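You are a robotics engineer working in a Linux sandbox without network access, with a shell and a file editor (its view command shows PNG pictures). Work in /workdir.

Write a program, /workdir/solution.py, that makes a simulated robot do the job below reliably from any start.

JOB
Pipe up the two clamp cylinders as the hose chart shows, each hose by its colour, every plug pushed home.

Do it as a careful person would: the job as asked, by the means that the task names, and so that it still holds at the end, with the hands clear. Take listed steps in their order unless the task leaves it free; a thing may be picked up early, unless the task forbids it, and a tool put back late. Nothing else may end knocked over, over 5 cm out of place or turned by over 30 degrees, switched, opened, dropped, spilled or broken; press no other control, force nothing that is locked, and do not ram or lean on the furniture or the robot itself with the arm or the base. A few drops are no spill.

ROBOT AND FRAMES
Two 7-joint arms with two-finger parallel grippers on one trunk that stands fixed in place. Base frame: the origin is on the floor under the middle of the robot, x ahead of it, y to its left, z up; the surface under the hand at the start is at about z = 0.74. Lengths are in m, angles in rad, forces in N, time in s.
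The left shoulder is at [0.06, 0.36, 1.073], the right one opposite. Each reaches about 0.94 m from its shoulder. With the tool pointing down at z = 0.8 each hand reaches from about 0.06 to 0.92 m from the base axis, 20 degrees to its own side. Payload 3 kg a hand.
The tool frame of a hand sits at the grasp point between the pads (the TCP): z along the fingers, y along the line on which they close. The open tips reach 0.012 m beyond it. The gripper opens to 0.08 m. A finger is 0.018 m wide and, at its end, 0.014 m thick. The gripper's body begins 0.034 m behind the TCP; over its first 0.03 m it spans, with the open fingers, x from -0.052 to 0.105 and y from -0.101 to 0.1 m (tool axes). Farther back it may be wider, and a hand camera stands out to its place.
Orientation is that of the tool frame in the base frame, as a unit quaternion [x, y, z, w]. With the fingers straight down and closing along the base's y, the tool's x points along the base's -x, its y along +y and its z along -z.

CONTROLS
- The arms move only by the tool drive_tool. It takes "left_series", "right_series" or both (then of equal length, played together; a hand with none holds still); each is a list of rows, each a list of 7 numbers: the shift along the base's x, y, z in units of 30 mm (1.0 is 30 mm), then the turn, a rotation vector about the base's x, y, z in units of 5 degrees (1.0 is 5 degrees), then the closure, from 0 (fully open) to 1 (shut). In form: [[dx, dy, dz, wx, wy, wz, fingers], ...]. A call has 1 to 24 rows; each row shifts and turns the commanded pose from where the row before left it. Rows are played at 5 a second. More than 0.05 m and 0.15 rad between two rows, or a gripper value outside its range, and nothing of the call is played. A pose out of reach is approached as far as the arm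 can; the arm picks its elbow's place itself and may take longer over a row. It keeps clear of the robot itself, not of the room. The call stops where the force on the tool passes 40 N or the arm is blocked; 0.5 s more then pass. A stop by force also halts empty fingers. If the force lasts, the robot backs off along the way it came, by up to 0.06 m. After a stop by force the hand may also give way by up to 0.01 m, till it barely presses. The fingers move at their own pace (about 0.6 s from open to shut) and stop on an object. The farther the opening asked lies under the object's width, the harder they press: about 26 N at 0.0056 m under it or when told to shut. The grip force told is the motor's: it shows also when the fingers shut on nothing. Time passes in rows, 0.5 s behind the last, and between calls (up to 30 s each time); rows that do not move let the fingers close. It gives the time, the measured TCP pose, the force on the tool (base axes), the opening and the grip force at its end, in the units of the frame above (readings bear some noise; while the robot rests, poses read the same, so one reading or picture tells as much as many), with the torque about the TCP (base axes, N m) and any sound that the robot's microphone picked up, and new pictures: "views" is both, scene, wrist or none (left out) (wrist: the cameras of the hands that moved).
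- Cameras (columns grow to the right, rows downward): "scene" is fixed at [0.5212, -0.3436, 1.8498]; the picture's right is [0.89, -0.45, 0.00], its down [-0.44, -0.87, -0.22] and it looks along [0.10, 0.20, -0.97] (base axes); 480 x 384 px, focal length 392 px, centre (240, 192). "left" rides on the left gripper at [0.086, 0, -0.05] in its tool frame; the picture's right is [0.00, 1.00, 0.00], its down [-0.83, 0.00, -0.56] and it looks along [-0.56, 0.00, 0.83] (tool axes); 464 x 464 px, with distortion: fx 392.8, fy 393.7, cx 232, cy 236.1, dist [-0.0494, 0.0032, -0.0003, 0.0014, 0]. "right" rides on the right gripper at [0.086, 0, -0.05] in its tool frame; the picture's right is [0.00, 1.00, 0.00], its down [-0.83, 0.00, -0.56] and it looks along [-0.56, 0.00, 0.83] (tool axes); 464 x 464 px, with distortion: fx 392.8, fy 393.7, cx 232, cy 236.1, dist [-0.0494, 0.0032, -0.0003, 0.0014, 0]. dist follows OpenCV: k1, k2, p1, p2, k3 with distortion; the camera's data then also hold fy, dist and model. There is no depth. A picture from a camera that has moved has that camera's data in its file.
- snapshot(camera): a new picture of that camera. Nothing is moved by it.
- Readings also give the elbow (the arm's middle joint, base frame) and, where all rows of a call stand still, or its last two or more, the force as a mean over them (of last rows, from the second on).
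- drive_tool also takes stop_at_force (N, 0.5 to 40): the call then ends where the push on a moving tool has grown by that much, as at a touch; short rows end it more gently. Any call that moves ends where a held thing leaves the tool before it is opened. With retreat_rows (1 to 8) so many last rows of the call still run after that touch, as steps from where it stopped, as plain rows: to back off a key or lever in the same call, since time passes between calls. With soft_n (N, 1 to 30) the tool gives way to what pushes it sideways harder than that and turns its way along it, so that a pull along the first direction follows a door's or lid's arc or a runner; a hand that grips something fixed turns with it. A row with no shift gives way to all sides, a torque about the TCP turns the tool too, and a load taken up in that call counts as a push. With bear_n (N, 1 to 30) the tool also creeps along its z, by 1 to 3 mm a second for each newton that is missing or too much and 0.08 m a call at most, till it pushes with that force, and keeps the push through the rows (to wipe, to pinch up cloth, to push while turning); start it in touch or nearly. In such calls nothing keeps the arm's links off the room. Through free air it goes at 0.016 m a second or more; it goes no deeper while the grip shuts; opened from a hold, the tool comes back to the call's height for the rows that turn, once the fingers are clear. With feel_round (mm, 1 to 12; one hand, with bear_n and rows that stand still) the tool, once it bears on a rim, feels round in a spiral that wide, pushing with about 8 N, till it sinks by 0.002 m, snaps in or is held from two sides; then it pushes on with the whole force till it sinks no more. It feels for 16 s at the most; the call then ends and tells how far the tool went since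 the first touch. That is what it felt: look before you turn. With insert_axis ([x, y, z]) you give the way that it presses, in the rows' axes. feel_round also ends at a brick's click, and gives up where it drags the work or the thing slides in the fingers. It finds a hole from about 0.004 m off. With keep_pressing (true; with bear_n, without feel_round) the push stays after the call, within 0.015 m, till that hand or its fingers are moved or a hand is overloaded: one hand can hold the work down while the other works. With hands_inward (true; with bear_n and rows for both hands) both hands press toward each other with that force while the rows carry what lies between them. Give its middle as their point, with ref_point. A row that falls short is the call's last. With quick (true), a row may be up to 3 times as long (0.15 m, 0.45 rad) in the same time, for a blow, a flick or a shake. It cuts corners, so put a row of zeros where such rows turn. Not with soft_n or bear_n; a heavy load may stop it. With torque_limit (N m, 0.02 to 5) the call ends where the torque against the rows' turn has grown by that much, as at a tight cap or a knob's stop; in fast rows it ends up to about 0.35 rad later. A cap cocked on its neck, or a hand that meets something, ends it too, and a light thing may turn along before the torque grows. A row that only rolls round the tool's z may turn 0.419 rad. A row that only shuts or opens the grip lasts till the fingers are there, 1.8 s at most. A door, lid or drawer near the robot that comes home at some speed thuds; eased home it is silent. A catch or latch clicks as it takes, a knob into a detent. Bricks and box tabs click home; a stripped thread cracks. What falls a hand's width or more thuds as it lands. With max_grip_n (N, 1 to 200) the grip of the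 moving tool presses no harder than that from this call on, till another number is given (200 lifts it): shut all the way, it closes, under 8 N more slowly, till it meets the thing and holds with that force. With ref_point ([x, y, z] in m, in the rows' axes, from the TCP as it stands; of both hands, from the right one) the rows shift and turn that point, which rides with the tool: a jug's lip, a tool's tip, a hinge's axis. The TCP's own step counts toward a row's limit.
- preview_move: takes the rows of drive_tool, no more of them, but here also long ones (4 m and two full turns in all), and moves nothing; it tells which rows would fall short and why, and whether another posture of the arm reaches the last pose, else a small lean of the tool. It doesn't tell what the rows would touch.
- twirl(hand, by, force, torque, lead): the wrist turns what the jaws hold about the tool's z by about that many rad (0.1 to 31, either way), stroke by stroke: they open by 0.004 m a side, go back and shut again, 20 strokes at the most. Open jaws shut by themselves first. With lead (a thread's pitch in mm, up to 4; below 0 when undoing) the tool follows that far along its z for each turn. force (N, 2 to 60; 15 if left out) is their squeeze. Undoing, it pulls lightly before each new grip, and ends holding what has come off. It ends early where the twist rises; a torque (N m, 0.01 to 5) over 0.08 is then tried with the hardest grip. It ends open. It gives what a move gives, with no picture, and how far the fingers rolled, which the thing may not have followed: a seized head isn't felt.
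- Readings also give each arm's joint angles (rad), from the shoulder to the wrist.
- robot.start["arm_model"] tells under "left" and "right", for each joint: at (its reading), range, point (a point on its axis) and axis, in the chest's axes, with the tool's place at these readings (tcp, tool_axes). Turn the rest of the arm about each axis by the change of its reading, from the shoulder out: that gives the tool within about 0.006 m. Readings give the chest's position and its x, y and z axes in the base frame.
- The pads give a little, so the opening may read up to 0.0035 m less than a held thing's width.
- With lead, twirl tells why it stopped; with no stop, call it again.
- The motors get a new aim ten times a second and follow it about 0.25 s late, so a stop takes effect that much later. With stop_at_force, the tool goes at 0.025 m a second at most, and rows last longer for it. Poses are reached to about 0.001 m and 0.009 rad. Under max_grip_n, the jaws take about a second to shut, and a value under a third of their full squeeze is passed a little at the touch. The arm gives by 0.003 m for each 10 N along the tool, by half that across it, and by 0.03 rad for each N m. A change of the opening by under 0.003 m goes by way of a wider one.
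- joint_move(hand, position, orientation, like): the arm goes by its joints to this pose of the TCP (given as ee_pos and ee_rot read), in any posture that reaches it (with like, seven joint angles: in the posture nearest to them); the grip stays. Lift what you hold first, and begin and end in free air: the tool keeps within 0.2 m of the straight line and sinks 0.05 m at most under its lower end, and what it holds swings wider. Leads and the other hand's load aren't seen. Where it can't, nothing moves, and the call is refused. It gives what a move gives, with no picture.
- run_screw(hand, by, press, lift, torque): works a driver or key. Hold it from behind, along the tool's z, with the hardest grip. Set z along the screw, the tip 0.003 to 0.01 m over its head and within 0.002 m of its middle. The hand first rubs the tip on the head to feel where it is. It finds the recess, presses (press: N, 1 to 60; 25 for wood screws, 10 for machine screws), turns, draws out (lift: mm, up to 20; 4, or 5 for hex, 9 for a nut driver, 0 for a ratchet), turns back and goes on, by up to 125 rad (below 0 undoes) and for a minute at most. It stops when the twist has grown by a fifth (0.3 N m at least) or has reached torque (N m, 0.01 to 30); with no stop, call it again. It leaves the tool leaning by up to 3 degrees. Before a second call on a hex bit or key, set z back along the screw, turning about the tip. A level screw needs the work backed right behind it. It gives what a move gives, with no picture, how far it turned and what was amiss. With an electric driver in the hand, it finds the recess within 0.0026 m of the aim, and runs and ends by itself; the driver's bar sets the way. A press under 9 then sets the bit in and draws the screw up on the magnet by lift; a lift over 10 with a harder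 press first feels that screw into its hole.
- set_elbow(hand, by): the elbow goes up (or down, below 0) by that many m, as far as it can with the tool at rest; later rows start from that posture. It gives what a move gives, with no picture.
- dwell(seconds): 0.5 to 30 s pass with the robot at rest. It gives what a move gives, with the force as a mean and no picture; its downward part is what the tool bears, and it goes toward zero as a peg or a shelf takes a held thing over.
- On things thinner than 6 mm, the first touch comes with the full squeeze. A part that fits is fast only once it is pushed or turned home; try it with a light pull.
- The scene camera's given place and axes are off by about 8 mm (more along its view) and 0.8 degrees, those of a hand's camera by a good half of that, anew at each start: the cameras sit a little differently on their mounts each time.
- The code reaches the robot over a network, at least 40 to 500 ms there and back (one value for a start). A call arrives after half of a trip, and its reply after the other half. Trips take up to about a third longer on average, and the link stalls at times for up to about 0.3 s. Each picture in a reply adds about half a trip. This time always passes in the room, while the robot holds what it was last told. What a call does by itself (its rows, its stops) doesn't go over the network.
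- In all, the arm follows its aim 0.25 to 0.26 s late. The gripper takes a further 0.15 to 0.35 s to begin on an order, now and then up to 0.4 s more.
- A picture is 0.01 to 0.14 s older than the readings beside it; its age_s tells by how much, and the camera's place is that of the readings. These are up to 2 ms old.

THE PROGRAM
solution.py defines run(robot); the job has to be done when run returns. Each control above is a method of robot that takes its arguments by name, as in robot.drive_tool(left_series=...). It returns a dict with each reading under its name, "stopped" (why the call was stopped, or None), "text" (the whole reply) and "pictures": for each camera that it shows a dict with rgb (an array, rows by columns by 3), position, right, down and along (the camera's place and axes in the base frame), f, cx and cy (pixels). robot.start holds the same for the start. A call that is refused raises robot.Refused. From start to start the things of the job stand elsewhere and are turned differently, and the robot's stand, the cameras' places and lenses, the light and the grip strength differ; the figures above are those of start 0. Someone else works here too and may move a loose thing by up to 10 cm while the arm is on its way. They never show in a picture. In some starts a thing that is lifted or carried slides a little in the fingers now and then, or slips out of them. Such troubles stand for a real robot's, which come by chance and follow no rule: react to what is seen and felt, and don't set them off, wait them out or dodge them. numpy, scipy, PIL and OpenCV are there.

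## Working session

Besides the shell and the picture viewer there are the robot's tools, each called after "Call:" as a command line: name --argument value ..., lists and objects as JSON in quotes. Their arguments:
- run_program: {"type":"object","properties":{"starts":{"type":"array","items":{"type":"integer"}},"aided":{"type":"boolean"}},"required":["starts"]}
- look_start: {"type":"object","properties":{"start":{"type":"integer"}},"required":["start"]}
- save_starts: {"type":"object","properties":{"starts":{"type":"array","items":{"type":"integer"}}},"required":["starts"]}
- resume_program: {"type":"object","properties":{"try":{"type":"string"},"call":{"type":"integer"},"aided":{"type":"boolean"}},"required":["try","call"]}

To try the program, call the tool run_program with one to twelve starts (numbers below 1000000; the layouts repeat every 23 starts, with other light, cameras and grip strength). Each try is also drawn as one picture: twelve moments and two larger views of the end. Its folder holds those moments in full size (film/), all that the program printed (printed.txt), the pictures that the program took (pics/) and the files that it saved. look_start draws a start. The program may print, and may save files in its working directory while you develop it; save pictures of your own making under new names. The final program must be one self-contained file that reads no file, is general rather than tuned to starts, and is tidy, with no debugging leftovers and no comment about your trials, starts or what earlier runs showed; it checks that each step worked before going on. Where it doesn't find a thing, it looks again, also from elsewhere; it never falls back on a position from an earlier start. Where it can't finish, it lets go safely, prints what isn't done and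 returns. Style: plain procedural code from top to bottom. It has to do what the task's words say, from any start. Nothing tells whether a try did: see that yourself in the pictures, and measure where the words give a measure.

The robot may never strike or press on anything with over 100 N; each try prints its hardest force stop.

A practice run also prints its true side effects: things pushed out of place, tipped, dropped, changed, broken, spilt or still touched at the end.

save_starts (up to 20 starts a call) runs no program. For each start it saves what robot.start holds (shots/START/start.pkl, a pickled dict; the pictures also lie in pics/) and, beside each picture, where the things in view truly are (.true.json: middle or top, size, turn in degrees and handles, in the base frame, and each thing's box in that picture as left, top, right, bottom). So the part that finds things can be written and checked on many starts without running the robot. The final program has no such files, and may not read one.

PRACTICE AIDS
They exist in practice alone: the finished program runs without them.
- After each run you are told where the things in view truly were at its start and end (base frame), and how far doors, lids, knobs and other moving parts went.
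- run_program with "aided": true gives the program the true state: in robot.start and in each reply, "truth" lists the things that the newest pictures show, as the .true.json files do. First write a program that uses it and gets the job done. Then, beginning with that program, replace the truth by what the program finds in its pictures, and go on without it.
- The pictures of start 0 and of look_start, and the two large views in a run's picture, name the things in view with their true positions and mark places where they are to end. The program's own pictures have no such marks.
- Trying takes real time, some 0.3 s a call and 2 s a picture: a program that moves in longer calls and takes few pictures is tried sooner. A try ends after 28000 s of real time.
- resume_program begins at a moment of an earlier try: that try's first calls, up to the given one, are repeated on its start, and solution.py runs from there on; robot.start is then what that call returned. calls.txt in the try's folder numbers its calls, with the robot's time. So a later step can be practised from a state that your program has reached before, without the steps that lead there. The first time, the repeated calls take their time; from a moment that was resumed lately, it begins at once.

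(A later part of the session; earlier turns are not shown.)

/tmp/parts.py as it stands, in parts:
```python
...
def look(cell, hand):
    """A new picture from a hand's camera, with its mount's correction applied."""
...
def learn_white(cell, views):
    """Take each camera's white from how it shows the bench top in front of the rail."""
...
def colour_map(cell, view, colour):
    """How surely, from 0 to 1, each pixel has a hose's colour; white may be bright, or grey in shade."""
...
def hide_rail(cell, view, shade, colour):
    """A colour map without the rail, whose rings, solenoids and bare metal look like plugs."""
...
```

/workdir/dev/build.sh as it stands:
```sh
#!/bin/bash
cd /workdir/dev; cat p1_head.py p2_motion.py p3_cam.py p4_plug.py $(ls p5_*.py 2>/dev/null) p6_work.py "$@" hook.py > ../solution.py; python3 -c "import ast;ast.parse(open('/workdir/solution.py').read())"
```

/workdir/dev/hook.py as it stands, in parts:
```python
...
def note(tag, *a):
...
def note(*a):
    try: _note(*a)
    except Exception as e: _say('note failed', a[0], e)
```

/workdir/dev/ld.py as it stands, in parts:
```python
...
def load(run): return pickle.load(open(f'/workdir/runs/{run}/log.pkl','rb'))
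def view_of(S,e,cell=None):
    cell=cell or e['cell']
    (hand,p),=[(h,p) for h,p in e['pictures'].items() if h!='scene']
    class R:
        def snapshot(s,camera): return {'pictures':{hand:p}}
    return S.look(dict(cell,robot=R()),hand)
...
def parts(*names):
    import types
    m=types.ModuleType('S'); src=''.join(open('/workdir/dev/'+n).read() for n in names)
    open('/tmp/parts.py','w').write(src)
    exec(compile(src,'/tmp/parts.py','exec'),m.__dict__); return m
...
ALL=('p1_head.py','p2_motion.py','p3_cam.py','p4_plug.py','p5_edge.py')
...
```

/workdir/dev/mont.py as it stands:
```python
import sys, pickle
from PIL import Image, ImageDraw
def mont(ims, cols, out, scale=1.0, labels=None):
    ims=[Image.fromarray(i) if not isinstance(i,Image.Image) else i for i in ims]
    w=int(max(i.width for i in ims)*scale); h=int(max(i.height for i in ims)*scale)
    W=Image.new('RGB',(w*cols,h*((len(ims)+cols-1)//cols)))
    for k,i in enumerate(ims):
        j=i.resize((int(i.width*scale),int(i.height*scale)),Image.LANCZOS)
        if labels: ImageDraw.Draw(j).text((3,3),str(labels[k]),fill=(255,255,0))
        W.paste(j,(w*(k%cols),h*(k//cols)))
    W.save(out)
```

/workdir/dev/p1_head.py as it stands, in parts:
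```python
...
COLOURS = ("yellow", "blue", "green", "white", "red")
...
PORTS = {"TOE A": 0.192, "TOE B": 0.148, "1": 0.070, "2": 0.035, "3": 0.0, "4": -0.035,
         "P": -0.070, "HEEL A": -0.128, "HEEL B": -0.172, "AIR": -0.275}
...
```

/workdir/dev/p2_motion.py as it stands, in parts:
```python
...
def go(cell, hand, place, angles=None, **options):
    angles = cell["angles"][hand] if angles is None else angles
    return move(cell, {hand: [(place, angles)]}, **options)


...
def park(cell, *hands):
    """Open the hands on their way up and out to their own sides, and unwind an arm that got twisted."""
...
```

```bash
cd /workdir/dev && cat p6_work.py hook.py ld.py rep.sh
```

```text
# ---------------------------------------------------------------- picking a hose up

def survey(cell):
    """Map the bench from above with both hands."""
    views = []
    for ys in ((0.5, 0.0), (0.25, -0.25), (0.0, -0.5)):
        move(cell, {hand: [([cell["rail"][0] - 0.145, y, cell["table"] + 0.28], (0, -10, 0))]
                    for hand, y in zip(HANDS, ys)})
        views += [look(cell, hand) for hand in HANDS]
    park(cell, *HANDS)
    return bench_maps(cell, views)


def hits_rail(cell, place, angles):
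    """Whether the gripper's body or camera would touch the rail at a pose."""
    body = [[x, y, -0.034] for x in (-0.03, 0, 0.03) for y in np.linspace(-0.1, 0.1, 21)]
    body += [[x, y, -0.034] for x in np.linspace(-0.052, 0.105, 12) for y in (-0.025, 0, 0.025)]
    body += [[x, y, z] for x in (-0.009, 0.009) for y in (-0.025, 0.025) for z in (-0.02, 0.0)]
    points = to_rail(cell["rail"], place + attitude(angles).apply(body))[:, None]
    return ((points > RAIL_BOXES[:, 0] - 0.005) & (points < RAIL_BOXES[:, 1] + 0.003)).all(axis=2).any()


def grasp_pose(hand, plug, yaw=None, depth=0.007):
    """The tool's pose round a plug's sleeve, with the plug's axis a depth beyond the grasp point."""
    centre, axis = plug
    if yaw is None:
        yaw = (np.degrees(np.arctan2(axis[1], axis[0])) + 180 + 20 * SIDE[hand]) % 360 - 180 - 20 * SIDE[hand]
    ahead = axis @ [np.cos(np.radians(yaw)), np.sin(np.radians(yaw)), 0]
    angles = np.array([yaw, LEAN + np.degrees(np.arctan2(axis[2], ahead)), 0])
    return centre - attitude(angles).apply([-0.0005, 0, depth]), angles


def lying_plugs(cell, points, shade):
    """The best two plugs in one colour's map of the bench, each with the pixel where its hose begins."""
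    plugs = []
    for score, at, direction in spot_plugs(shade):
        x, y, _ = to_rail(cell["rail"], points[at])
        if score > 0.6 and (x < 0.075 or not -0.38 < y < 0.25):
            root = np.clip(np.round(at - 0.024e3 * np.array(direction)).astype(int), 0, np.array(shade.shape) - 1)
            plugs.append(((points[at], rail_axes(cell["rail"]) @ [*direction, 0]), tuple(root)))
    return plugs[:2]


def choose_plug(cell, colours):
    """The plug that is best taken next: in reach, with room for the fingers, its hose on top."""
    points, maps = survey(cell)
    masks = {colour: cv2.dilate((maps[colour] > 0.5).astype(np.uint8), np.ones((3, 3))) for colour in COLOURS}
    loops = np.zeros(points.shape[:2], np.uint8)
    for colour in set(COLOURS) - set(colours):
        loops |= masks[colour]
    clutter = np.max(list(maps.values()), axis=0) > 0.5
    options = []
    for colour in colours:
        ends = lying_plugs(cell, points, maps[colour])
        pieces = cv2.connectedComponents(masks[colour] | loops)[1]
        labels = {pieces[root] for _, root in ends}
        on_top = len(ends) == 2 and len(labels) == 1 and 0 not in labels
        caught = not on_top or (loops & np.isin(pieces, list(labels))).any()
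        for (centre, axis), _ in ends:
            offset = points - centre
            along, aside = np.abs(offset @ axis), np.abs(offset @ np.cross(UP, axis))
            crowd = clutter[(along < 0.012) & (aside > 0.0095) & (aside < 0.027)].sum()
            far_end = max([plug[0] for plug, _ in ends], key=lambda p: np.linalg.norm(p - centre))
            for hand in HANDS:
                place, angles = grasp_pose(hand, (centre, axis))
                cost = (min(crowd / 10, 4) + 2 * (not on_top) + (axis[1] * SIDE[hand] < 0)
                        + 8 * max(0.15 - centre[1] * SIDE[hand], 0)
                        + 3 * sum(np.linalg.norm(centre - p) < 0.02 for p in cell["tried"])
                        + 3 * max(abs(PORTS[port]) for port in cell["chart"][colour]))
                if not hits_rail(cell, place, angles):
                    options.append({"cost": cost, "colour": colour, "hand": hand, "plug": (centre, axis), "caught": caught,
                                    "far end": far_end if len(ends) == 2 else centre - SPAN * axis})
    for option in sorted(options, key=lambda o: o["cost"]):
        if in_reach(cell, option["hand"], *grasp_pose(option["hand"], option["plug"])):
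            return option
    return None


def sight_frame(view, plug):
    """Axes along the line of sight to a plug, across the plug, and along it in the picture."""
    sight = unit(plug[0] - view["place"])
    aside = unit(np.cross(sight, plug[1]))
    return np.array([sight, aside, np.cross(aside, sight)])


def take_lying(cell, hand, colour, plug):
    """Look at a lying plug from two heights and grasp its sleeve."""
    cell["tried"].append(plug[0])
    cell["grip"][hand] = 1 - 0.022 / 0.08
    place, angles = grasp_pose(hand, plug)
    if not move(cell, {hand: [(place + 0.17 * UP, angles), (place + 0.09 * UP, angles)]}):
        return False
    views = [look(cell, hand)]
    found = search_plane(cell, views[0], colour, plug[0], np.eye(3)[:2], 0.03)
    if not found:
        return False
    place, angles = grasp_pose(hand, found[0])
    if hits_rail(cell, place, angles) or not go(cell, hand, place + 0.035 * UP, angles):
        return False
    views.append(look(cell, hand))
    frame = sight_frame(views[0], found[0])
    (centre, axis), support = trace_plug(views, (found[0][0] - 0.005 * frame[0], found[0][1]), frame,
                                         [0.012, 0.003, 0.004, 0.15, 0.3])
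    note("lying", hand, colour, (centre, axis), support)
    centre = centre - 0.001 * frame[0]
    centre[2] = max(centre[2], cell["table"] + 0.007)
    place, angles = grasp_pose(hand, (centre, axis))
    if support < 0.33 or hits_rail(cell, place, angles) or not settle(cell, hand, place + 0.012 * UP, angles):
        return False
    go(cell, hand, place - 0.001 * UP, speed=0.015, stop_at_force=3)
    note("touch", tool_pose(cell, hand)[0] - place)
    return tool_pose(cell, hand)[0][2] < place[2] + 0.0025 and shut_on(cell, hand, colour, (centre, axis))


def shut_on(cell, hand, colour, plug):
    """Shut the fingers on a plug and note how it sits between them."""
    set_grip(cell, hand, 0)
    centre, axis = in_tool(tool_pose(cell, hand), plug)
    cell["held"][hand] = (centre * [1, 0, 1], unit(axis * [1, 0, 1]))
    return check_held(cell, hand, colour)


def check_held(cell, hand, colour):
    """Whether a hand holds its plug well; a picture tells its new place there if it has slid."""
    if not holding(cell, hand):
        return False
    view, pose = look(cell, hand), tool_pose(cell, hand)
    plug = in_base(pose, cell["held"][hand])
    aside = pose[1].apply([0, 1, 0])
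    frame = np.array([plug[1], aside, np.cross(plug[1], aside)])
    _, unmoved = trace_plug([view], plug, frame, [0.002, 0.001, 0.001, 0.03, 0.05])
    slid, support = trace_plug([view], plug, frame, [0.012, 0.002, 0.008, 0.06, 0.4])
    note("believed", hand, colour, plug, unmoved)
    note("held", hand, colour, slid, support)
    if support > unmoved + 0.05:
        note("SLID")
        cell["held"][hand] = in_tool(pose, slid)
    return True


def hang_hose(cell, hand, far_end, caught):
    """Draw a hose out from under others if need be, and raise it over its far end till that hangs free."""
    side, rail = SIDE[hand], cell["rail"]
    if not shift(cell, hand, 0.04 * UP, speed=0.1):
        return False
    if caught:
        edge = max([side * PORTS[port] for port in cell["home"]] + [0.1]) + 0.06
        out = from_rail(rail, [-0.11, side * (edge + SPAN), 0.05])
        out[1] = side * np.clip(side * out[1], side * cell["aim"][hand][0][1], 0.72)
        if not go(cell, hand, out, (90 * side, LEAN, 0), speed=0.12):
            return False
        far_end = out + (far_end - out) * min(1, SPAN / np.linalg.norm(far_end - out))
    foot = np.array([np.clip(far_end[0], rail[0] - 0.15, rail[0] - 0.08), side * max(side * far_end[1], 0.1), cell["table"]])
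    away = (cell["aim"][hand][0] - far_end) * [1, 1, 0]
    top = foot + [0, 0.06 * side, 0.335]
    way = [(far_end * [1, 1, 0] + cell["table"] * UP + 0.9 * away + 0.15 * UP, cell["angles"][hand]),
           (foot + 0.6 * away + 0.27 * UP, cell["angles"][hand]),
           (top + 0.15 * away - 0.015 * UP, (90 * side, LEAN, 0)), (top, (90 * side, LEAN, 0))]
    return move(cell, {hand: way}, speed=0.12) and lift_off(cell, hand)


def lift_off(cell, hand):
    """Raise a hose that just touches the bench so slowly that it doesn't swing."""
    place = cell["aim"][hand][0]
    return go(cell, hand, [place[0], place[1], cell["table"] + 0.385], speed=0.012)


# ---------------------------------------------------------------- taking the second plug

def sight_hanging(cell, view, colour, guess):
    """Where the line of sight to a hanging plug passes the height that it is expected at."""
    found = [p for p in search_plane(cell, view, colour, guess, np.eye(3)[[0, 2]], 0.09) if p[1][2] < -0.7]
    if not found:
        return None
    sight = found[0][0] - view["place"]
    return view["place"] + sight * (guess[2] - view["place"][2]) / sight[2]


def watch_hanging(cell, hand, colour, guess):
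    """A picture of a hanging plug, its place at the expected height, and how far it swings."""
    views = []
    for _ in range(4):
        views.append(look(cell, hand))
        time.sleep(0.1)
    places = [sight_hanging(cell, view, colour, guess) for view in views]
    note("sights", *places)
    if any(place is None for place in places):
        return views[0], guess, np.inf
    middle = np.argmin(np.linalg.norm(places - np.mean(places, axis=0), axis=1))
    return views[middle], places[middle], np.linalg.norm(np.ptp(places, axis=0))


def hanging_place(cell, holder):
    """Where a hand holds a hose out to the other one, and about where its lower plug then hangs."""
    above = np.array([cell["rail"][0] - 0.125, 0.16 * SIDE[holder], cell["table"] + 0.44])
    return above, above - [0, 0.058 * SIDE[holder], 0.335]


def take_hanging(cell, holder, colour):
    """Hold a hanging hose out to the other hand, which takes its lower plug from the side."""
    hand, side = OTHER[holder], SIDE[holder]
    above, guess = hanging_place(cell, holder)
    if not go(cell, holder, above, (90 * side, LEAN, 0), speed=0.1, ease=22):
        return False
    cell["grip"][hand] = 0.1
    place, angles = grasp_pose(hand, (guess, -UP), -90 * side, 0.004)
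    back = attitude(angles).apply([0, 0, -1])
    station = place + 0.11 * back + [-0.03, 0, 0]
    if not go(cell, hand, station + [0, -0.08 * side, 0.08], angles):
        return False
    for attempt in range(5):
        if not go(cell, hand, station, angles) or not holding(cell, holder):
            return False
        far, centre, swing = watch_hanging(cell, hand, colour, guess)
        if swing > 0.004 + 0.002 * attempt:
            if not (go(cell, holder, above - 0.115 * UP, speed=0.1) and lift_off(cell, holder)
                    and go(cell, holder, above, ease=16)):
                return False
            continue
        if not go(cell, hand, grasp_pose(hand, (centre, -UP), -90 * side, 0.004)[0] + 0.04 * back):
            return False
        plug, support = trace_plug([far, look(cell, hand)], (centre, -UP), sight_frame(far, (centre, -UP)),
                                   [0.018, 0.003, 0.004, 0.35, 0.45])
        note("hanging", hand, colour, plug, support)
        if support < 0.33:
            continue
        if not settle(cell, hand, *grasp_pose(hand, plug, -90 * side, 0.004)):
            return False
        if shut_on(cell, hand, colour, plug):
            return level_hose(cell, holder)
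        set_grip(cell, hand, 0.072)
    return False


def level_hose(cell, upper):
    """Swing a hose that two hands hold upright down to lie level between them."""
    lower, side = OTHER[upper], SIDE[upper]
    start, span = cell["aim"][lower][0], cell["aim"][upper][0] - cell["aim"][lower][0]
    end = np.array([cell["rail"][0] - 0.125, -0.15 * side, cell["table"] + 0.16])
    ways = {upper: [], lower: []}
    for s in np.linspace(0, 1, 5)[1:]:
        place = start + s * (end - start)
        slope = (1 - s) * np.arctan2(span[2], side * span[1])
        length = (1 - s) * np.linalg.norm(span) + s * 0.3
        ways[lower].append((place, (1 - s) * cell["angles"][lower] + s * np.array([-90 * side, LEAN, 0])))
        ways[upper].append((place + length * np.array([0, side * np.cos(slope), np.sin(slope)]), (90 * side, LEAN, 0)))
    return move(cell, ways, speed=0.15)


# ---------------------------------------------------------------- plugging in

def plugging_pose(cell, hand, port, gap, roll):
    """The tool's pose that has the held plug in line with a port, its tip a gap before it."""
    centre, axis = cell["held"][hand]
    angles = np.array([np.degrees(cell["rail"][3]), np.degrees(np.arctan2(axis[2], -axis[0])), roll])
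    sleeve = from_rail(cell["rail"], [-gap - TIP, PORTS[port], 0])
    return sleeve - attitude(angles).apply(centre), angles


def plug_in(cell, hand, colour, port):
    """Push the held plug home in a port and try it with a pull; the other hand follows with its end."""
    other, side = OTHER[hand], SIDE[hand]
    inward = rail_axes(cell["rail"])[:, 0]
    rolls = -side * np.array([0, 7, 14, 20])
    roll = next((r for r in rolls if in_reach(cell, hand, *plugging_pose(cell, hand, port, -0.02, r))), rolls[-1])
    place, angles = plugging_pose(cell, hand, port, 0.006, roll)
    ways = {hand: [(place - 0.03 * inward + 0.08 * UP, angles), (place, angles)]}
    if holding(cell, other):
        ways[other] = [(from_rail(cell["rail"], [-0.135, PORTS[port] - 0.265 * side, z]), (-70 * side, LEAN, 0))
                       for z in (0.1, 0.05)]
    if not move(cell, ways, speed=0.15):
        return False
    for spiral in (4, 6, 8):
        if not check_held(cell, hand, colour):
            return False
        if not settle(cell, hand, *plugging_pose(cell, hand, port, 0.004, roll)):
            return False
        drive(cell, {hand: [[0, 0, 0, 0, 0, 0, 1]] * 10}, bear_n=18, insert_axis=inward.tolist(), feel_round=spiral)
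        take_bearings(cell, hand)
        note("pushed", port, roll, to_rail(cell["rail"], in_base(tool_pose(cell, hand), cell["held"][hand])[0]) - [0, PORTS[port], 0])
        home = cell["aim"][hand][0]
        for _ in range(3):
            shift(cell, hand, -0.002 * inward)
            note("pull", cell["reply"][hand + "_force"])
            if cell["reply"][hand + "_force"] @ inward > 5:
                go(cell, hand, home)
                cell["home"].add(port)
                let_go(cell, hand)
                return True
        go(cell, hand, *plugging_pose(cell, hand, port, 0.008, roll))
    return False


def let_go(cell, hand):
    """Open the fingers just enough, draw them off and park the hand."""
    set_grip(cell, hand, 0.021)
    shift(cell, hand, cell["aim"][hand][1].apply([0, 0, -0.06]))
    park(cell, hand)


def hang_again(cell, holder):
    """Raise a held hose by one end so that it hangs again; the other hand lets go of its end."""
    hand, side = OTHER[holder], SIDE[holder]
    above, below = hanging_place(cell, holder)
    if holding(cell, hand):
        level = {h: [([above[0], 0.15 * SIDE[h], cell["table"] + 0.16], (90 * SIDE[h], LEAN, 0))] for h in HANDS}
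        place, angles = grasp_pose(hand, (below + 0.004 * UP, -UP), -90 * side, 0.004)
        level[holder].append((above, (90 * side, LEAN, 0)))
        level[hand].append((place, angles))
        move(cell, level, speed=0.15)
    if cell["aim"][hand][0][1] * SIDE[hand] < 0.4 or cell["grip"][hand] == 1:
        let_go(cell, hand)
    return holding(cell, holder) and go(cell, holder, above, (90 * side, LEAN, 0), speed=0.1)


def lay_down(cell):
    """Put a held hose back on the bench, beside the rail, and park both hands."""
    holder = next((hand for hand in HANDS if holding(cell, hand)), None)
    if holder and hang_again(cell, holder):
        side, x = SIDE[holder], cell["rail"][0] - 0.12
        angles = (90 * side, LEAN, 0)
        move(cell, {holder: [([x, 0.27 * side, cell["table"] + 0.4], angles), ([x, 0.3 * side, cell["table"] + 0.3], angles),
                             ([x, 0.55 * side, cell["table"] + 0.05], angles)]}, speed=0.1)
        shift(cell, holder, -0.035 * UP, stop_at_force=3)
    for hand in HANDS:
        if cell["grip"][hand] == 1:
            let_go(cell, hand)
    park(cell, *HANDS)


def fit_hose(cell, choice):
    colour, holder = choice["colour"], choice["hand"]
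    ports = dict(zip(HANDS, sorted(cell["chart"][colour], key=PORTS.get, reverse=True)))
    first, second = sorted(HANDS, key=lambda h: -SIDE[h] * from_rail(cell["rail"], [0, PORTS[ports[h]], 0])[1])
    if not take_lying(cell, holder, colour, choice["plug"]):
        return False
    hanging = hang_hose(cell, holder, choice["far end"], choice["caught"])
    for _ in range(4):
        if hanging and take_hanging(cell, holder, colour) and plug_in(cell, first, colour, ports[first]):
            if any(plug_in(cell, second, colour, ports[second]) for _ in range(2) if holding(cell, second)):
                return True
            note("SECOND END LOST")
            let_go(cell, second)
            return False
        holder = next((hand for hand in (second, first) if holding(cell, hand)), None)
        note("RETRY", holder)
        if holder is None:
            break
        hanging = hang_again(cell, holder)
    return False


def new_cell(robot):
    cell = {"robot": robot, "reply": robot.start, "table": 0.74, "rail": None, "home": set(), "tried": [],
            "white": {}, "held": {}, "aim": {}, "angles": {hand: np.zeros(3) for hand in HANDS},
            "mount": {hand: np.zeros(6) for hand in HANDS}, "grip": {hand: 0.0 for hand in HANDS}}
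    take_bearings(cell, *HANDS)
    return cell


def run(robot):
    cell = new_cell(robot)
    if not find_rail(cell):
        print("Not done: the ports were not found.")
        return
    cell["chart"] = {"yellow": ("TOE A", "2"), "blue": ("TOE B", "1"), "green": ("3", "HEEL A"),
                     "white": ("4", "HEEL B"), "red": ("P", "AIR")}
    for _ in range(12):
        colours = [c for c, ports in cell["chart"].items() if not set(ports) & cell["home"]]
        choice = colours and choose_plug(cell, colours)
        if not choice:
            break
        note("choice", choice)
        if not fit_hose(cell, choice):
            note("FAILED", choice["colour"])
            lay_down(cell)
    print("home", len(cell["home"]), sorted(set(PORTS) - cell["home"]))


# ---- dev logging
import pickle as _pk, time as _tm, traceback as _tb
LOG = []
DEV = []
def _say(*a): DEV.append(' '.join(str(x) for x in a))
TAG = ['']
class _Spy:
    def __init__(s, r): s.r = r; s.start = r.start; s.Refused = r.Refused; s.last = r.start; s.n = 0
    def __getattr__(s, name):
        f = getattr(s.r, name)
        def call(**kw):
            out = f(**kw); s.n += 1
            if 'time' in out: s.last = out
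            ex = [l for l in out['text'].split('\n') if l and not l.startswith(('left_', 'right_', 'chest', 'time', 'taken', 'left joints', 'right joints'))]
            if ex and name != 'preview_move': _say('   #%d t=%s %s: %s' % (s.n, s.last['time'], name, ' | '.join(ex)[:260]))
            if out.get('pictures'):
                import sys
                fr = sys._getframe(1); st = []
                while fr and len(st) < 4: st.append(fr.f_code.co_name); fr = fr.f_back
                c = CELL[0]
                LOG.append({'n': s.n, 'stack': st, 'pictures': out['pictures'], 'truth': out.get('truth'), 'last': {k: v for k, v in s.last.items() if k not in ('pictures', 'text', 'arm_model', 'truth')},
                            'cell': _pk.loads(_pk.dumps({k: v for k, v in c.items() if k not in ('robot', 'reply') and not k.startswith('_')}))})
            s.truth = out.get('truth') or getattr(s, 'truth', None)
            return out
        return call
CELL = [None]
_new_cell = new_cell
def new_cell(robot):
    CELL[0] = _new_cell(robot); return CELL[0]
_run = run
def run(robot):
    t0 = _tm.time()
    try:
        _run(_Spy(robot))
    except Exception:
        _say(_tb.format_exc()); print('CRASH', _tb.format_exc().strip().split('\n')[-1][:150])
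    _pk.dump(LOG, open('log.pkl', 'wb'))
    open('dev.txt', 'w').write('\n'.join(DEV) + '\n')
    print('real s', round(_tm.time() - t0), 'pics', len(LOG))
def _true(colour):
    out = []
    for t in getattr(CELL[0]['robot'], 'truth', None) or []:
        if t['name'] == colour + ' plug':
            h = np.radians(t['yaw'] + 90); e = np.radians(t['tilt'] - 90)
            a = np.array([np.cos(h) * np.cos(e), np.sin(h) * np.cos(e), np.sin(e)])
            out.append((np.array(t['centre']) - 0.005 * a, a))
    return out
def _f(x):
    if isinstance(x, dict): return {k: _f(v) for k, v in x.items()}
    if isinstance(x, tuple): return tuple(_f(v) for v in x)
    if isinstance(x, (np.ndarray, float, np.floating)): return np.round(x, 4).tolist()
    if isinstance(x, np.generic): return x.item()
    return x
def note(tag, *a):
    r = CELL[0]['robot']
    head = '#%d t=%s %s' % (r.n, r.last['time'], tag)
    if len(a) == 4 and isinstance(a[0], str) and isinstance(a[1], str) and a[0] in HANDS and a[1] in COLOURS:
        hand, colour, plug, q = a
        T = _true(colour); pose = tool_pose(CELL[0], hand)
        show = (lambda p: in_tool(pose, p)) if tag in ('held', 'believed') else (lambda p: p)
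        p = show(plug)
        s = '%s %s q=%.2f c=%s a=%s' % (hand, colour, q, np.round(p[0] * 1000, 1), np.round(np.degrees(np.arcsin(p[1]))))
        if T:
            t = show(min(T, key=lambda t: np.linalg.norm(t[0] - plug[0])))
            s += '  ERR %s ang %s' % (np.round((p[0] - t[0]) * 1000, 1), np.round(np.degrees(p[1] - t[1])))
        _say(head, s)
    else:
        _say(head, *[_f(x) for x in a])
_note = note
def note(*a):
    try: _note(*a)
    except Exception as e: _say('note failed', a[0], e)
import sys,pickle,glob,numpy as np,cv2
sys.path.insert(0,'/workdir/dev')
from mont import mont
from scipy.spatial.transform import Rotation
def load(run): return pickle.load(open(f'/workdir/runs/{run}/log.pkl','rb'))
def view_of(S,e,cell=None):
    cell=cell or e['cell']
    (hand,p),=[(h,p) for h,p in e['pictures'].items() if h!='scene']
    class R:
        def snapshot(s,camera): return {'pictures':{hand:p}}
    return S.look(dict(cell,robot=R()),hand)
def rgb(e):
    (hand,p),=[(h,p) for h,p in e['pictures'].items()][:1]
    return p['rgb'][::-1,::-1] if hand!='scene' else p['rgb']
def parts(*names):
    import types
    m=types.ModuleType('S'); src=''.join(open('/workdir/dev/'+n).read() for n in names)
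    open('/tmp/parts.py','w').write(src)
    exec(compile(src,'/tmp/parts.py','exec'),m.__dict__); return m
def true_plugs(truth, colour):
    out=[]
    for t in truth or []:
        if t['name']==colour+' plug':
            h=np.radians(t['yaw']+90); e=np.radians(t['tilt']-90)
            a=np.array([np.cos(h)*np.cos(e),np.sin(h)*np.cos(e),np.sin(e)])
            out.append((np.array(t['centre'])-0.005*a,a))
    return out
def pose_of(e):
    hand=list(e['pictures'])[0]
    return np.array(e['last'][hand+'_ee_pos']),Rotation.from_quat(e['last'][hand+'_ee_rot'])
def nearest_true(e,p):
    return min([(c,t) for c in PAL for t in true_plugs(e['truth'],c)],key=lambda x:np.linalg.norm(x[1][0]-p))
def crop(S,v,p,half=60,size=230):
    m=S.project(v,p).astype(int).clip(0,463); im=cv2.copyMakeBorder(v['rgb'],half,half,half,half,cv2.BORDER_CONSTANT)
    return cv2.resize(im[m[1]:m[1]+2*half,m[0]:m[0]+2*half][::-1,::-1],(size,size),interpolation=cv2.INTER_CUBIC)
PAL={'yellow':(255,230,0),'blue':(40,90,255),'green':(0,220,60),'white':(255,255,255),'red':(255,30,30)}
def overlay(S,v,plug,half=70,scale=2,others=()):
    im=cv2.resize(v['rgb'],None,fx=scale,fy=scale,interpolation=cv2.INTER_CUBIC)
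    for pl,col in [(plug,(0,255,255))]+[(o,(255,0,255)) for o in others]:
        c,a=pl; sd=S.across(a); an=np.linspace(0,2*np.pi,40)
        for s,r in ((-0.0175,S.PLUG[1][2]),(-0.0095,0.007),(0.0095,0.007),(0.0175,S.PLUG[3][2])):
            P=c+s*a+r*(np.outer(np.cos(an),sd[0])+np.outer(np.sin(an),sd[1]))
            px=(S.project(v,P)+0.5)*scale-0.5
            for q in px[::2]: 
                if 0<=q[1]<len(im)-1 and 0<=q[0]<len(im)-1: im[int(round(q[1])),int(round(q[0]))]=col
    m=((S.project(v,plug[0])+0.5)*scale).astype(int).clip(0,len(im)); h=half*scale
    im=cv2.copyMakeBorder(im,h,h,h,h,cv2.BORDER_CONSTANT)
    return im[m[1]:m[1]+2*h,m[0]:m[0]+2*h][::-1,::-1]
ALL=('p1_head.py','p2_motion.py','p3_cam.py','p4_plug.py','p5_edge.py')
def edges_on(S,v,plug,half=60,size=300):
    c,a=plug; asd=S.unit(np.cross(a,v['place']-c)); F=np.array([a,np.cross(asd,a),asd])
    m=S.project(v,c).astype(int).clip(0,463); im=cv2.copyMakeBorder(v['rgb'],half,half,half,half,cv2.BORDER_CONSTANT)
    im=im[m[1]:m[1]+2*half,m[0]:m[0]+2*half]; k=size/(2*half)
    im=cv2.resize((255*(im/255.)**0.6).astype(np.uint8),(size,size),interpolation=cv2.INTER_CUBIC)
    for q in (S.project(v,c+S.plug_edges().mean(1)@F)-m+half+0.5)*k-0.5: cv2.circle(im,tuple(np.round(q).astype(int)),1,(0,255,255),-1)
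    return im[::-1,::-1]
def cases(S,runs,fn):
    out=[]
    for run in runs:
        for i,e in enumerate(load(run)):
            if fn in e['stack'] and e['truth']:
                v=view_of(S,e); p=pose_of(e)
                c,t=nearest_true(e,p[0]+p[1].apply([0,0,0.03*(fn!='check_held')]))
                out.append((f'{run[1:3]}/{run[9:]}:{i}',v,p,c,t,e['cell']))
    return out
#!/bin/bash
# unusual events of runs
for d in /workdir/runs/$1_start*; do echo "== $(basename $d) $(head -c 300 $d/printed.txt | tr '\n' ' ')"
grep -vE " (lying|touch|believed|held|sights|hanging|pushed|pull|choice) |force on the tool changed|heard: snap" $d/dev.txt | cut -c1-${2:-210}; done
```

View /workdir/v/a.png

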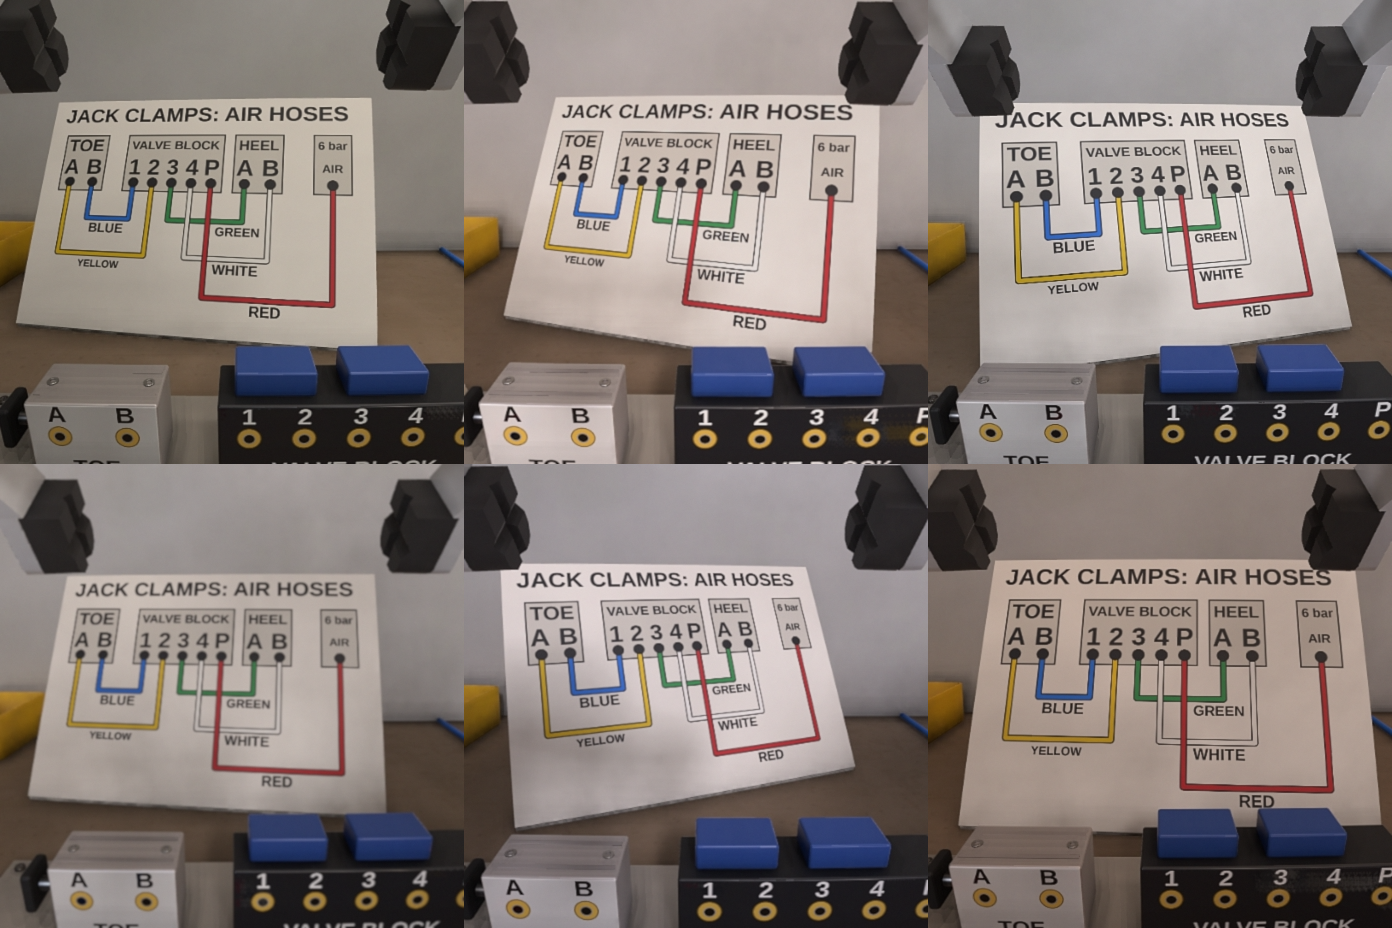

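```bash
cd /workdir/dev && cat > p5_chart.py <<'EOF'


# ---------------------------------------------------------------- the chart

def chart_dots(cell, view):
    """The pixels of the chart's row of dots, which are spaced like the ports, or None."""
    light = cv2.GaussianBlur(view["rgb"].max(axis=2).astype(np.float32), (0, 0), 0.8)
    paper = cv2.morphologyEx(light, cv2.MORPH_CLOSE, np.ones((21, 21)))
    dark = cv2.erode(1 - light / (paper + 1), cv2.getStructuringElement(cv2.MORPH_ELLIPSE, (5, 5)))
    dark = hide_rail(cell, view, cv2.GaussianBlur(dark * (paper > np.median(paper) / 2), (0, 0), 1.2), "white")
    peaks = np.argwhere((dark > 0.25) & (dark == cv2.dilate(dark, np.ones((9, 9)))))
    peaks = peaks[np.argsort(-dark[tuple(peaks.T)])][:50, ::-1]
    y = np.array(list(PORTS.values()))
    share = (y - y[0]) / (y[-1] - y[0])
    slant = np.linspace(0.6, 1.6, 51)[:, None]
    share = (share * slant / (1 - share + share * slant))[..., None]
    best = (0.2, None)
    for first in peaks:
        for last in peaks[(first - peaks) @ (view["axes"].T @ [0, 1, 0])[:2] > 120]:
            rows = (first + share * (last - first)).astype(np.float32)
            weakest = cv2.remap(dark, rows[..., 0], rows[..., 1], cv2.INTER_LINEAR).min(axis=1)
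            if weakest.max() > best[0]:
                best = (weakest.max(), rows[weakest.argmax()])
    return best[1]


def chart_colours(cell, view, dots):
    """The colour of the line that runs down from each dot; a line with no hue is white."""
    right = (dots[-1] - dots[0]) / 100
    down = np.array([-right[1], right[0]])
    aside, below = np.meshgrid(np.linspace(-3, 3, 19), np.linspace(4, 8, 9))
    hued = [colour for colour in COLOURS if colour != "white"]
    maps = [colour_map(cell, view, colour) for colour in hued]
    colours = []
    for dot in dots:
        pixels = (dot + aside[..., None] * right + below[..., None] * down).astype(np.float32)
        shares = [cv2.remap(m, pixels[..., 0], pixels[..., 1], cv2.INTER_LINEAR).max(axis=1).mean() for m in maps]
        note("chart", np.array(shares))
        colours.append(hued[np.argmax(shares)] if max(shares) > 0.35 else "white")
    return colours


def read_chart(cell):
    """The two ports of each colour, from the chart behind the rail, or None."""
    for hand, y, angles in (("left", 0.08, (0, 40, 0)), ("right", 0.0, (0, 40, 0)), ("left", 0.16, (0, 45, 0)),
                            ("right", -0.1, (10, 35, 0)), ("left", 0.2, (25, 40, 0)), ("right", -0.2, (-25, 40, 0))):
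        go(cell, hand, cell["rail"][:3] + [-0.105, y, 0.215], angles)
        view = look(cell, hand)
        park(cell, hand)
        dots = chart_dots(cell, view)
        colours = [] if dots is None else chart_colours(cell, view, dots)
        if all(colours.count(colour) == 2 for colour in COLOURS):
            return {colour: [port for port, c in zip(PORTS, colours) if c == colour] for colour in COLOURS}
    return None
EOF
cat > t9.py <<'EOF'
from ld import *
import time
S=parts(*ALL,'p5_chart.py')
rec=[]
S.note=lambda *a: rec.append(a[1])
for run in sorted(glob.glob('/workdir/runs/008_start*')):
    L=load(run.split('/')[-1])
    for i in (18,19):
        e=L[i]; cell=e['cell']
        if not cell.get('white'):
            cell['white']={}
            S.learn_white(cell,[view_of(S,x,cell) for x in L[:18]])
        v=view_of(S,e); t=time.time(); d=S.chart_dots(cell,v); rec.clear()
        c=S.chart_colours(cell,v,d) if d is not None else None
        print(run[-8:],i,round(time.time()-t,2),c and ''.join(x[0] for x in c), c and np.round(np.sort(rec,axis=1)[:,-1],2), c and np.round(np.sort(rec,axis=1)[:,-2].max(),2))
EOF
python3 t9.py
```

```text
8_start1 18 0.05 ybbygwrgwr [1. 1. 1. 1. 1. 0. 1. 1. 0. 1.] 0.0
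8_start1 19 0.01 None None None
_start12 18 0.04 ybbygwrgwr [1.   1.   1.   0.98 1.   0.   1.   1.   0.   1.  ] 0.0
_start12 19 0.01 None None None
_start13 18 0.04 ybbygwrgwr [0.94 1.   1.   0.94 1.   0.   0.99 1.   0.   1.  ] 0.0
_start13 19 0.01 None None None
_start14 18 0.05 ybbygwrgwr [1.   1.   1.   0.97 1.   0.   1.   1.   0.   0.99] 0.0
_start14 19 0.01 None None None
_start20 18 0.04 ybbygwrgwr [1. 1. 1. 1. 1. 0. 1. 1. 0. 1.] 0.0
_start20 19 0.02 None None None
8_start9 18 0.06 ybbygwrgwr [1. 1. 1. 1. 1. 0. 1. 1. 0. 1.] 0.0
8_start9 19 0.01 None None None
```

```bash
cd /workdir && ls shots | wc -l && python3 - <<'EOF'
import json,glob,numpy as np
for s in sorted(glob.glob('shots/*'),key=lambda x:int(x.split('/')[-1]))[:23]:
    T={}
    for f in glob.glob(s+'/pics/*.true.json'):
        d=json.load(open(f)); d=d if isinstance(d,list) else d.get('things',d)
        for t in d: T.setdefault(t['name'],t)
    if s.endswith('/0'): print(list(T))
    ch=[t for n,t in T.items() if 'chart' in n]; vb=[t for n,t in T.items() if 'valve' in n]
    print(s,[ (t.get('centre') or t.get('top'),t.get('yaw')) for t in ch+vb][:3])
EOF
```

```text
26
['blue hose', 'blue plug', 'yellow hose', 'yellow plug', 'green hose', 'green plug', 'white hose', 'white plug', 'red hose', 'red plug']
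shots/0 []
shots/1 []
shots/2 []
shots/3 []
shots/4 []
shots/5 []
shots/6 []
shots/7 []
shots/8 []
shots/9 [([1.031, 0.056, 0.873], -105.0)]
shots/10 []
shots/11 []
shots/12 []
shots/13 []
shots/14 []
shots/15 []
shots/16 []
shots/17 []
shots/18 []
shots/19 []
shots/20 []
shots/21 []
shots/22 []
```

```bash
cd /workdir/dev && python3 - <<'EOF'
s=open('p6_work.py').read()
a=s.index('    cell["chart"] = {"yellow"'); b=s.index('    for _ in range(12):')
s=s[:a]+'''    cell["chart"] = read_chart(cell)
    if not cell["chart"]:
        print("Not done: the hose chart could not be read.")
        return
    note("chart", cell["chart"])
'''+s[b:]
open('p6_work.py','w').write(s)
s=open('p5_chart.py').read()
s=s.replace('        note("chart", np.array(shares))\n','')
s=s.replace('''(("left", 0.08, (0, 40, 0)), ("right", 0.0, (0, 40, 0)), ("left", 0.16, (0, 45, 0)),
                            ("right", -0.1, (10, 35, 0)), ("left", 0.2, (25, 40, 0)), ("right", -0.2, (-25, 40, 0)))''','''(("left", 0.08, (0, 40, 0)), ("left", 0.16, (0, 45, 0)), ("right", 0.02, (0, 45, 0)),
                            ("right", -0.1, (0, 40, 0)), ("left", 0.2, (20, 40, 0)), ("right", -0.15, (-20, 40, 0)))''')
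open('p5_chart.py','w').write(s)
EOF
./build.sh
```

```text
(no output)
```

Call:
run_program --starts '[9,12]' --aided true

```text
start 9: the program ran to its end; ended at 713 s after 380 calls; force stops 0; side effects: none; picture: runs/011_start9/film.png
truly, at the start (base frame, m): blue hose middle [0.706, 0.226, 0.745]; blue plug middle [0.787, 0.384, 0.747], turned -22.0 degrees; blue plug middle [0.562, 0.132, 0.748], turned 102.0 degrees; yellow hose middle [0.719, -0.263, 0.743]; yellow plug middle [0.716, -0.078, 0.747], turned 0.0 degrees; yellow plug middle [0.713, -0.448, 0.747], turned 180.0 degrees; green hose middle [0.649, 0.276, 0.743]; green plug middle [0.703, 0.453, 0.747], turned -19.0 degrees; green plug middle [0.585, 0.102, 0.747], turned 162.0 degrees; white hose middle [0.656, -0.193, 0.743]; white plug middle [0.605, -0.015, 0.747], turned 15.0 degrees; white plug middle [0.703, -0.372, 0.747], turned -165.0 degrees; red hose middle [0.7, 0.136, 0.746]; red plug middle [0.827, 0.245, 0.757], turned -76.0 degrees; red plug middle [0.664, -0.034, 0.747], turned -176.0 degrees; hose chart middle [1.031, 0.056, 0.873], turned -105.0 degrees
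truly, at the end (base frame, m): blue hose middle [0.656, 0.078, 0.762]; blue plug middle [0.752, 0.118, 0.785], turned -90.0 degrees; blue plug middle [0.752, 0.04, 0.784], turned -91.0 degrees; yellow hose middle [0.662, 0.086, 0.761]; yellow plug middle [0.752, 0.162, 0.785], turned -90.0 degrees; yellow plug middle [0.752, 0.005, 0.784], turned -90.0 degrees; green hose middle [0.66, -0.093, 0.761]; green plug middle [0.752, -0.03, 0.785], turned -90.0 degrees; green plug middle [0.752, -0.158, 0.785], turned -90.0 degrees; white hose middle [0.66, -0.134, 0.762]; white plug middle [0.752, -0.065, 0.785], turned -90.0 degrees; white plug middle [0.751, -0.202, 0.785], turned -90.0 degrees; red hose middle [0.667, -0.203, 0.769]; red plug middle [0.752, -0.1, 0.785], turned -90.0 degrees; red plug middle [0.751, -0.305, 0.784], turned -91.0 degrees
home 10 []
real s 946 pics 108

start 12: the program ran to its end; ended at 643 s after 370 calls; force stops 0; side effects: none; picture: runs/011_start12/film.png
truly, at the start (base frame, m): blue hose middle [0.585, 0.064, 0.743]; blue plug middle [0.574, 0.249, 0.747], turned 2.0 degrees; blue plug middle [0.584, -0.122, 0.747], turned -178.0 degrees; yellow hose middle [0.612, -0.262, 0.743]; yellow plug middle [0.645, -0.08, 0.747], turned -13.0 degrees; yellow plug middle [0.598, -0.446, 0.747], turned -179.0 degrees; green hose middle [0.64, 0.251, 0.743]; green plug middle [0.664, 0.435, 0.747], turned -9.0 degrees; green plug middle [0.605, 0.069, 0.747], turned 171.0 degrees; white hose middle [0.641, -0.204, 0.744]; white plug middle [0.597, -0.026, 0.747], turned 6.0 degrees; white plug middle [0.661, -0.386, 0.747], turned 176.0 degrees; red hose middle [0.701, 0.189, 0.743]; red plug middle [0.709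, 0.374, 0.747], turned -4.0 degrees; red plug middle [0.686, 0.004, 0.747], turned 176.0 degrees
truly, at the end (base frame, m): blue hose middle [0.656, 0.081, 0.762]; blue plug middle [0.751, 0.118, 0.785], turned -90.0 degrees; blue plug middle [0.752, 0.04, 0.785], turned -90.0 degrees; yellow hose middle [0.66, 0.083, 0.765]; yellow plug middle [0.751, 0.162, 0.785], turned -90.0 degrees; yellow plug middle [0.751, 0.005, 0.785], turned -90.0 degrees; green hose middle [0.662, -0.104, 0.76]; green plug middle [0.752, -0.03, 0.784], turned -90.0 degrees; green plug middle [0.752, -0.158, 0.785], turned -90.0 degrees; white hose middle [0.66, -0.136, 0.762]; white plug middle [0.751, -0.065, 0.785], turned -90.0 degrees; white plug middle [0.752, -0.202, 0.785], turned -90.0 degrees; red hose middle [0.668, -0.199, 0.767]; red plug middle [0.752, -0.1, 0.785], turned -90.0 degrees; red plug middle [0.751, -0.305, 0.784], turned -90.0 degrees
home 10 []
real s 898 pics 104
```

```bash
cd /workdir/dev && ./rep.sh 011 && cp ../solution.py keep_011.py && cp -r /workdir/dev /workdir/dev_011_backup
```

```text
== 011_start12 home 10 [] real s 898 pics 104 
#42 t=64.4 chart {'yellow': ['TOE A', '2'], 'blue': ['TOE B', '1'], 'green': ['3', 'HEEL A'], 'white': ['4', 'HEEL B'], 'red': ['P', 'AIR']}
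== 011_start9 home 10 [] real s 946 pics 108 
#42 t=73.5 chart {'yellow': ['TOE A', '2'], 'blue': ['TOE B', '1'], 'green': ['3', 'HEEL A'], 'white': ['4', 'HEEL B'], 'red': ['P', 'AIR']}
#147 t=274.4 SLID
```

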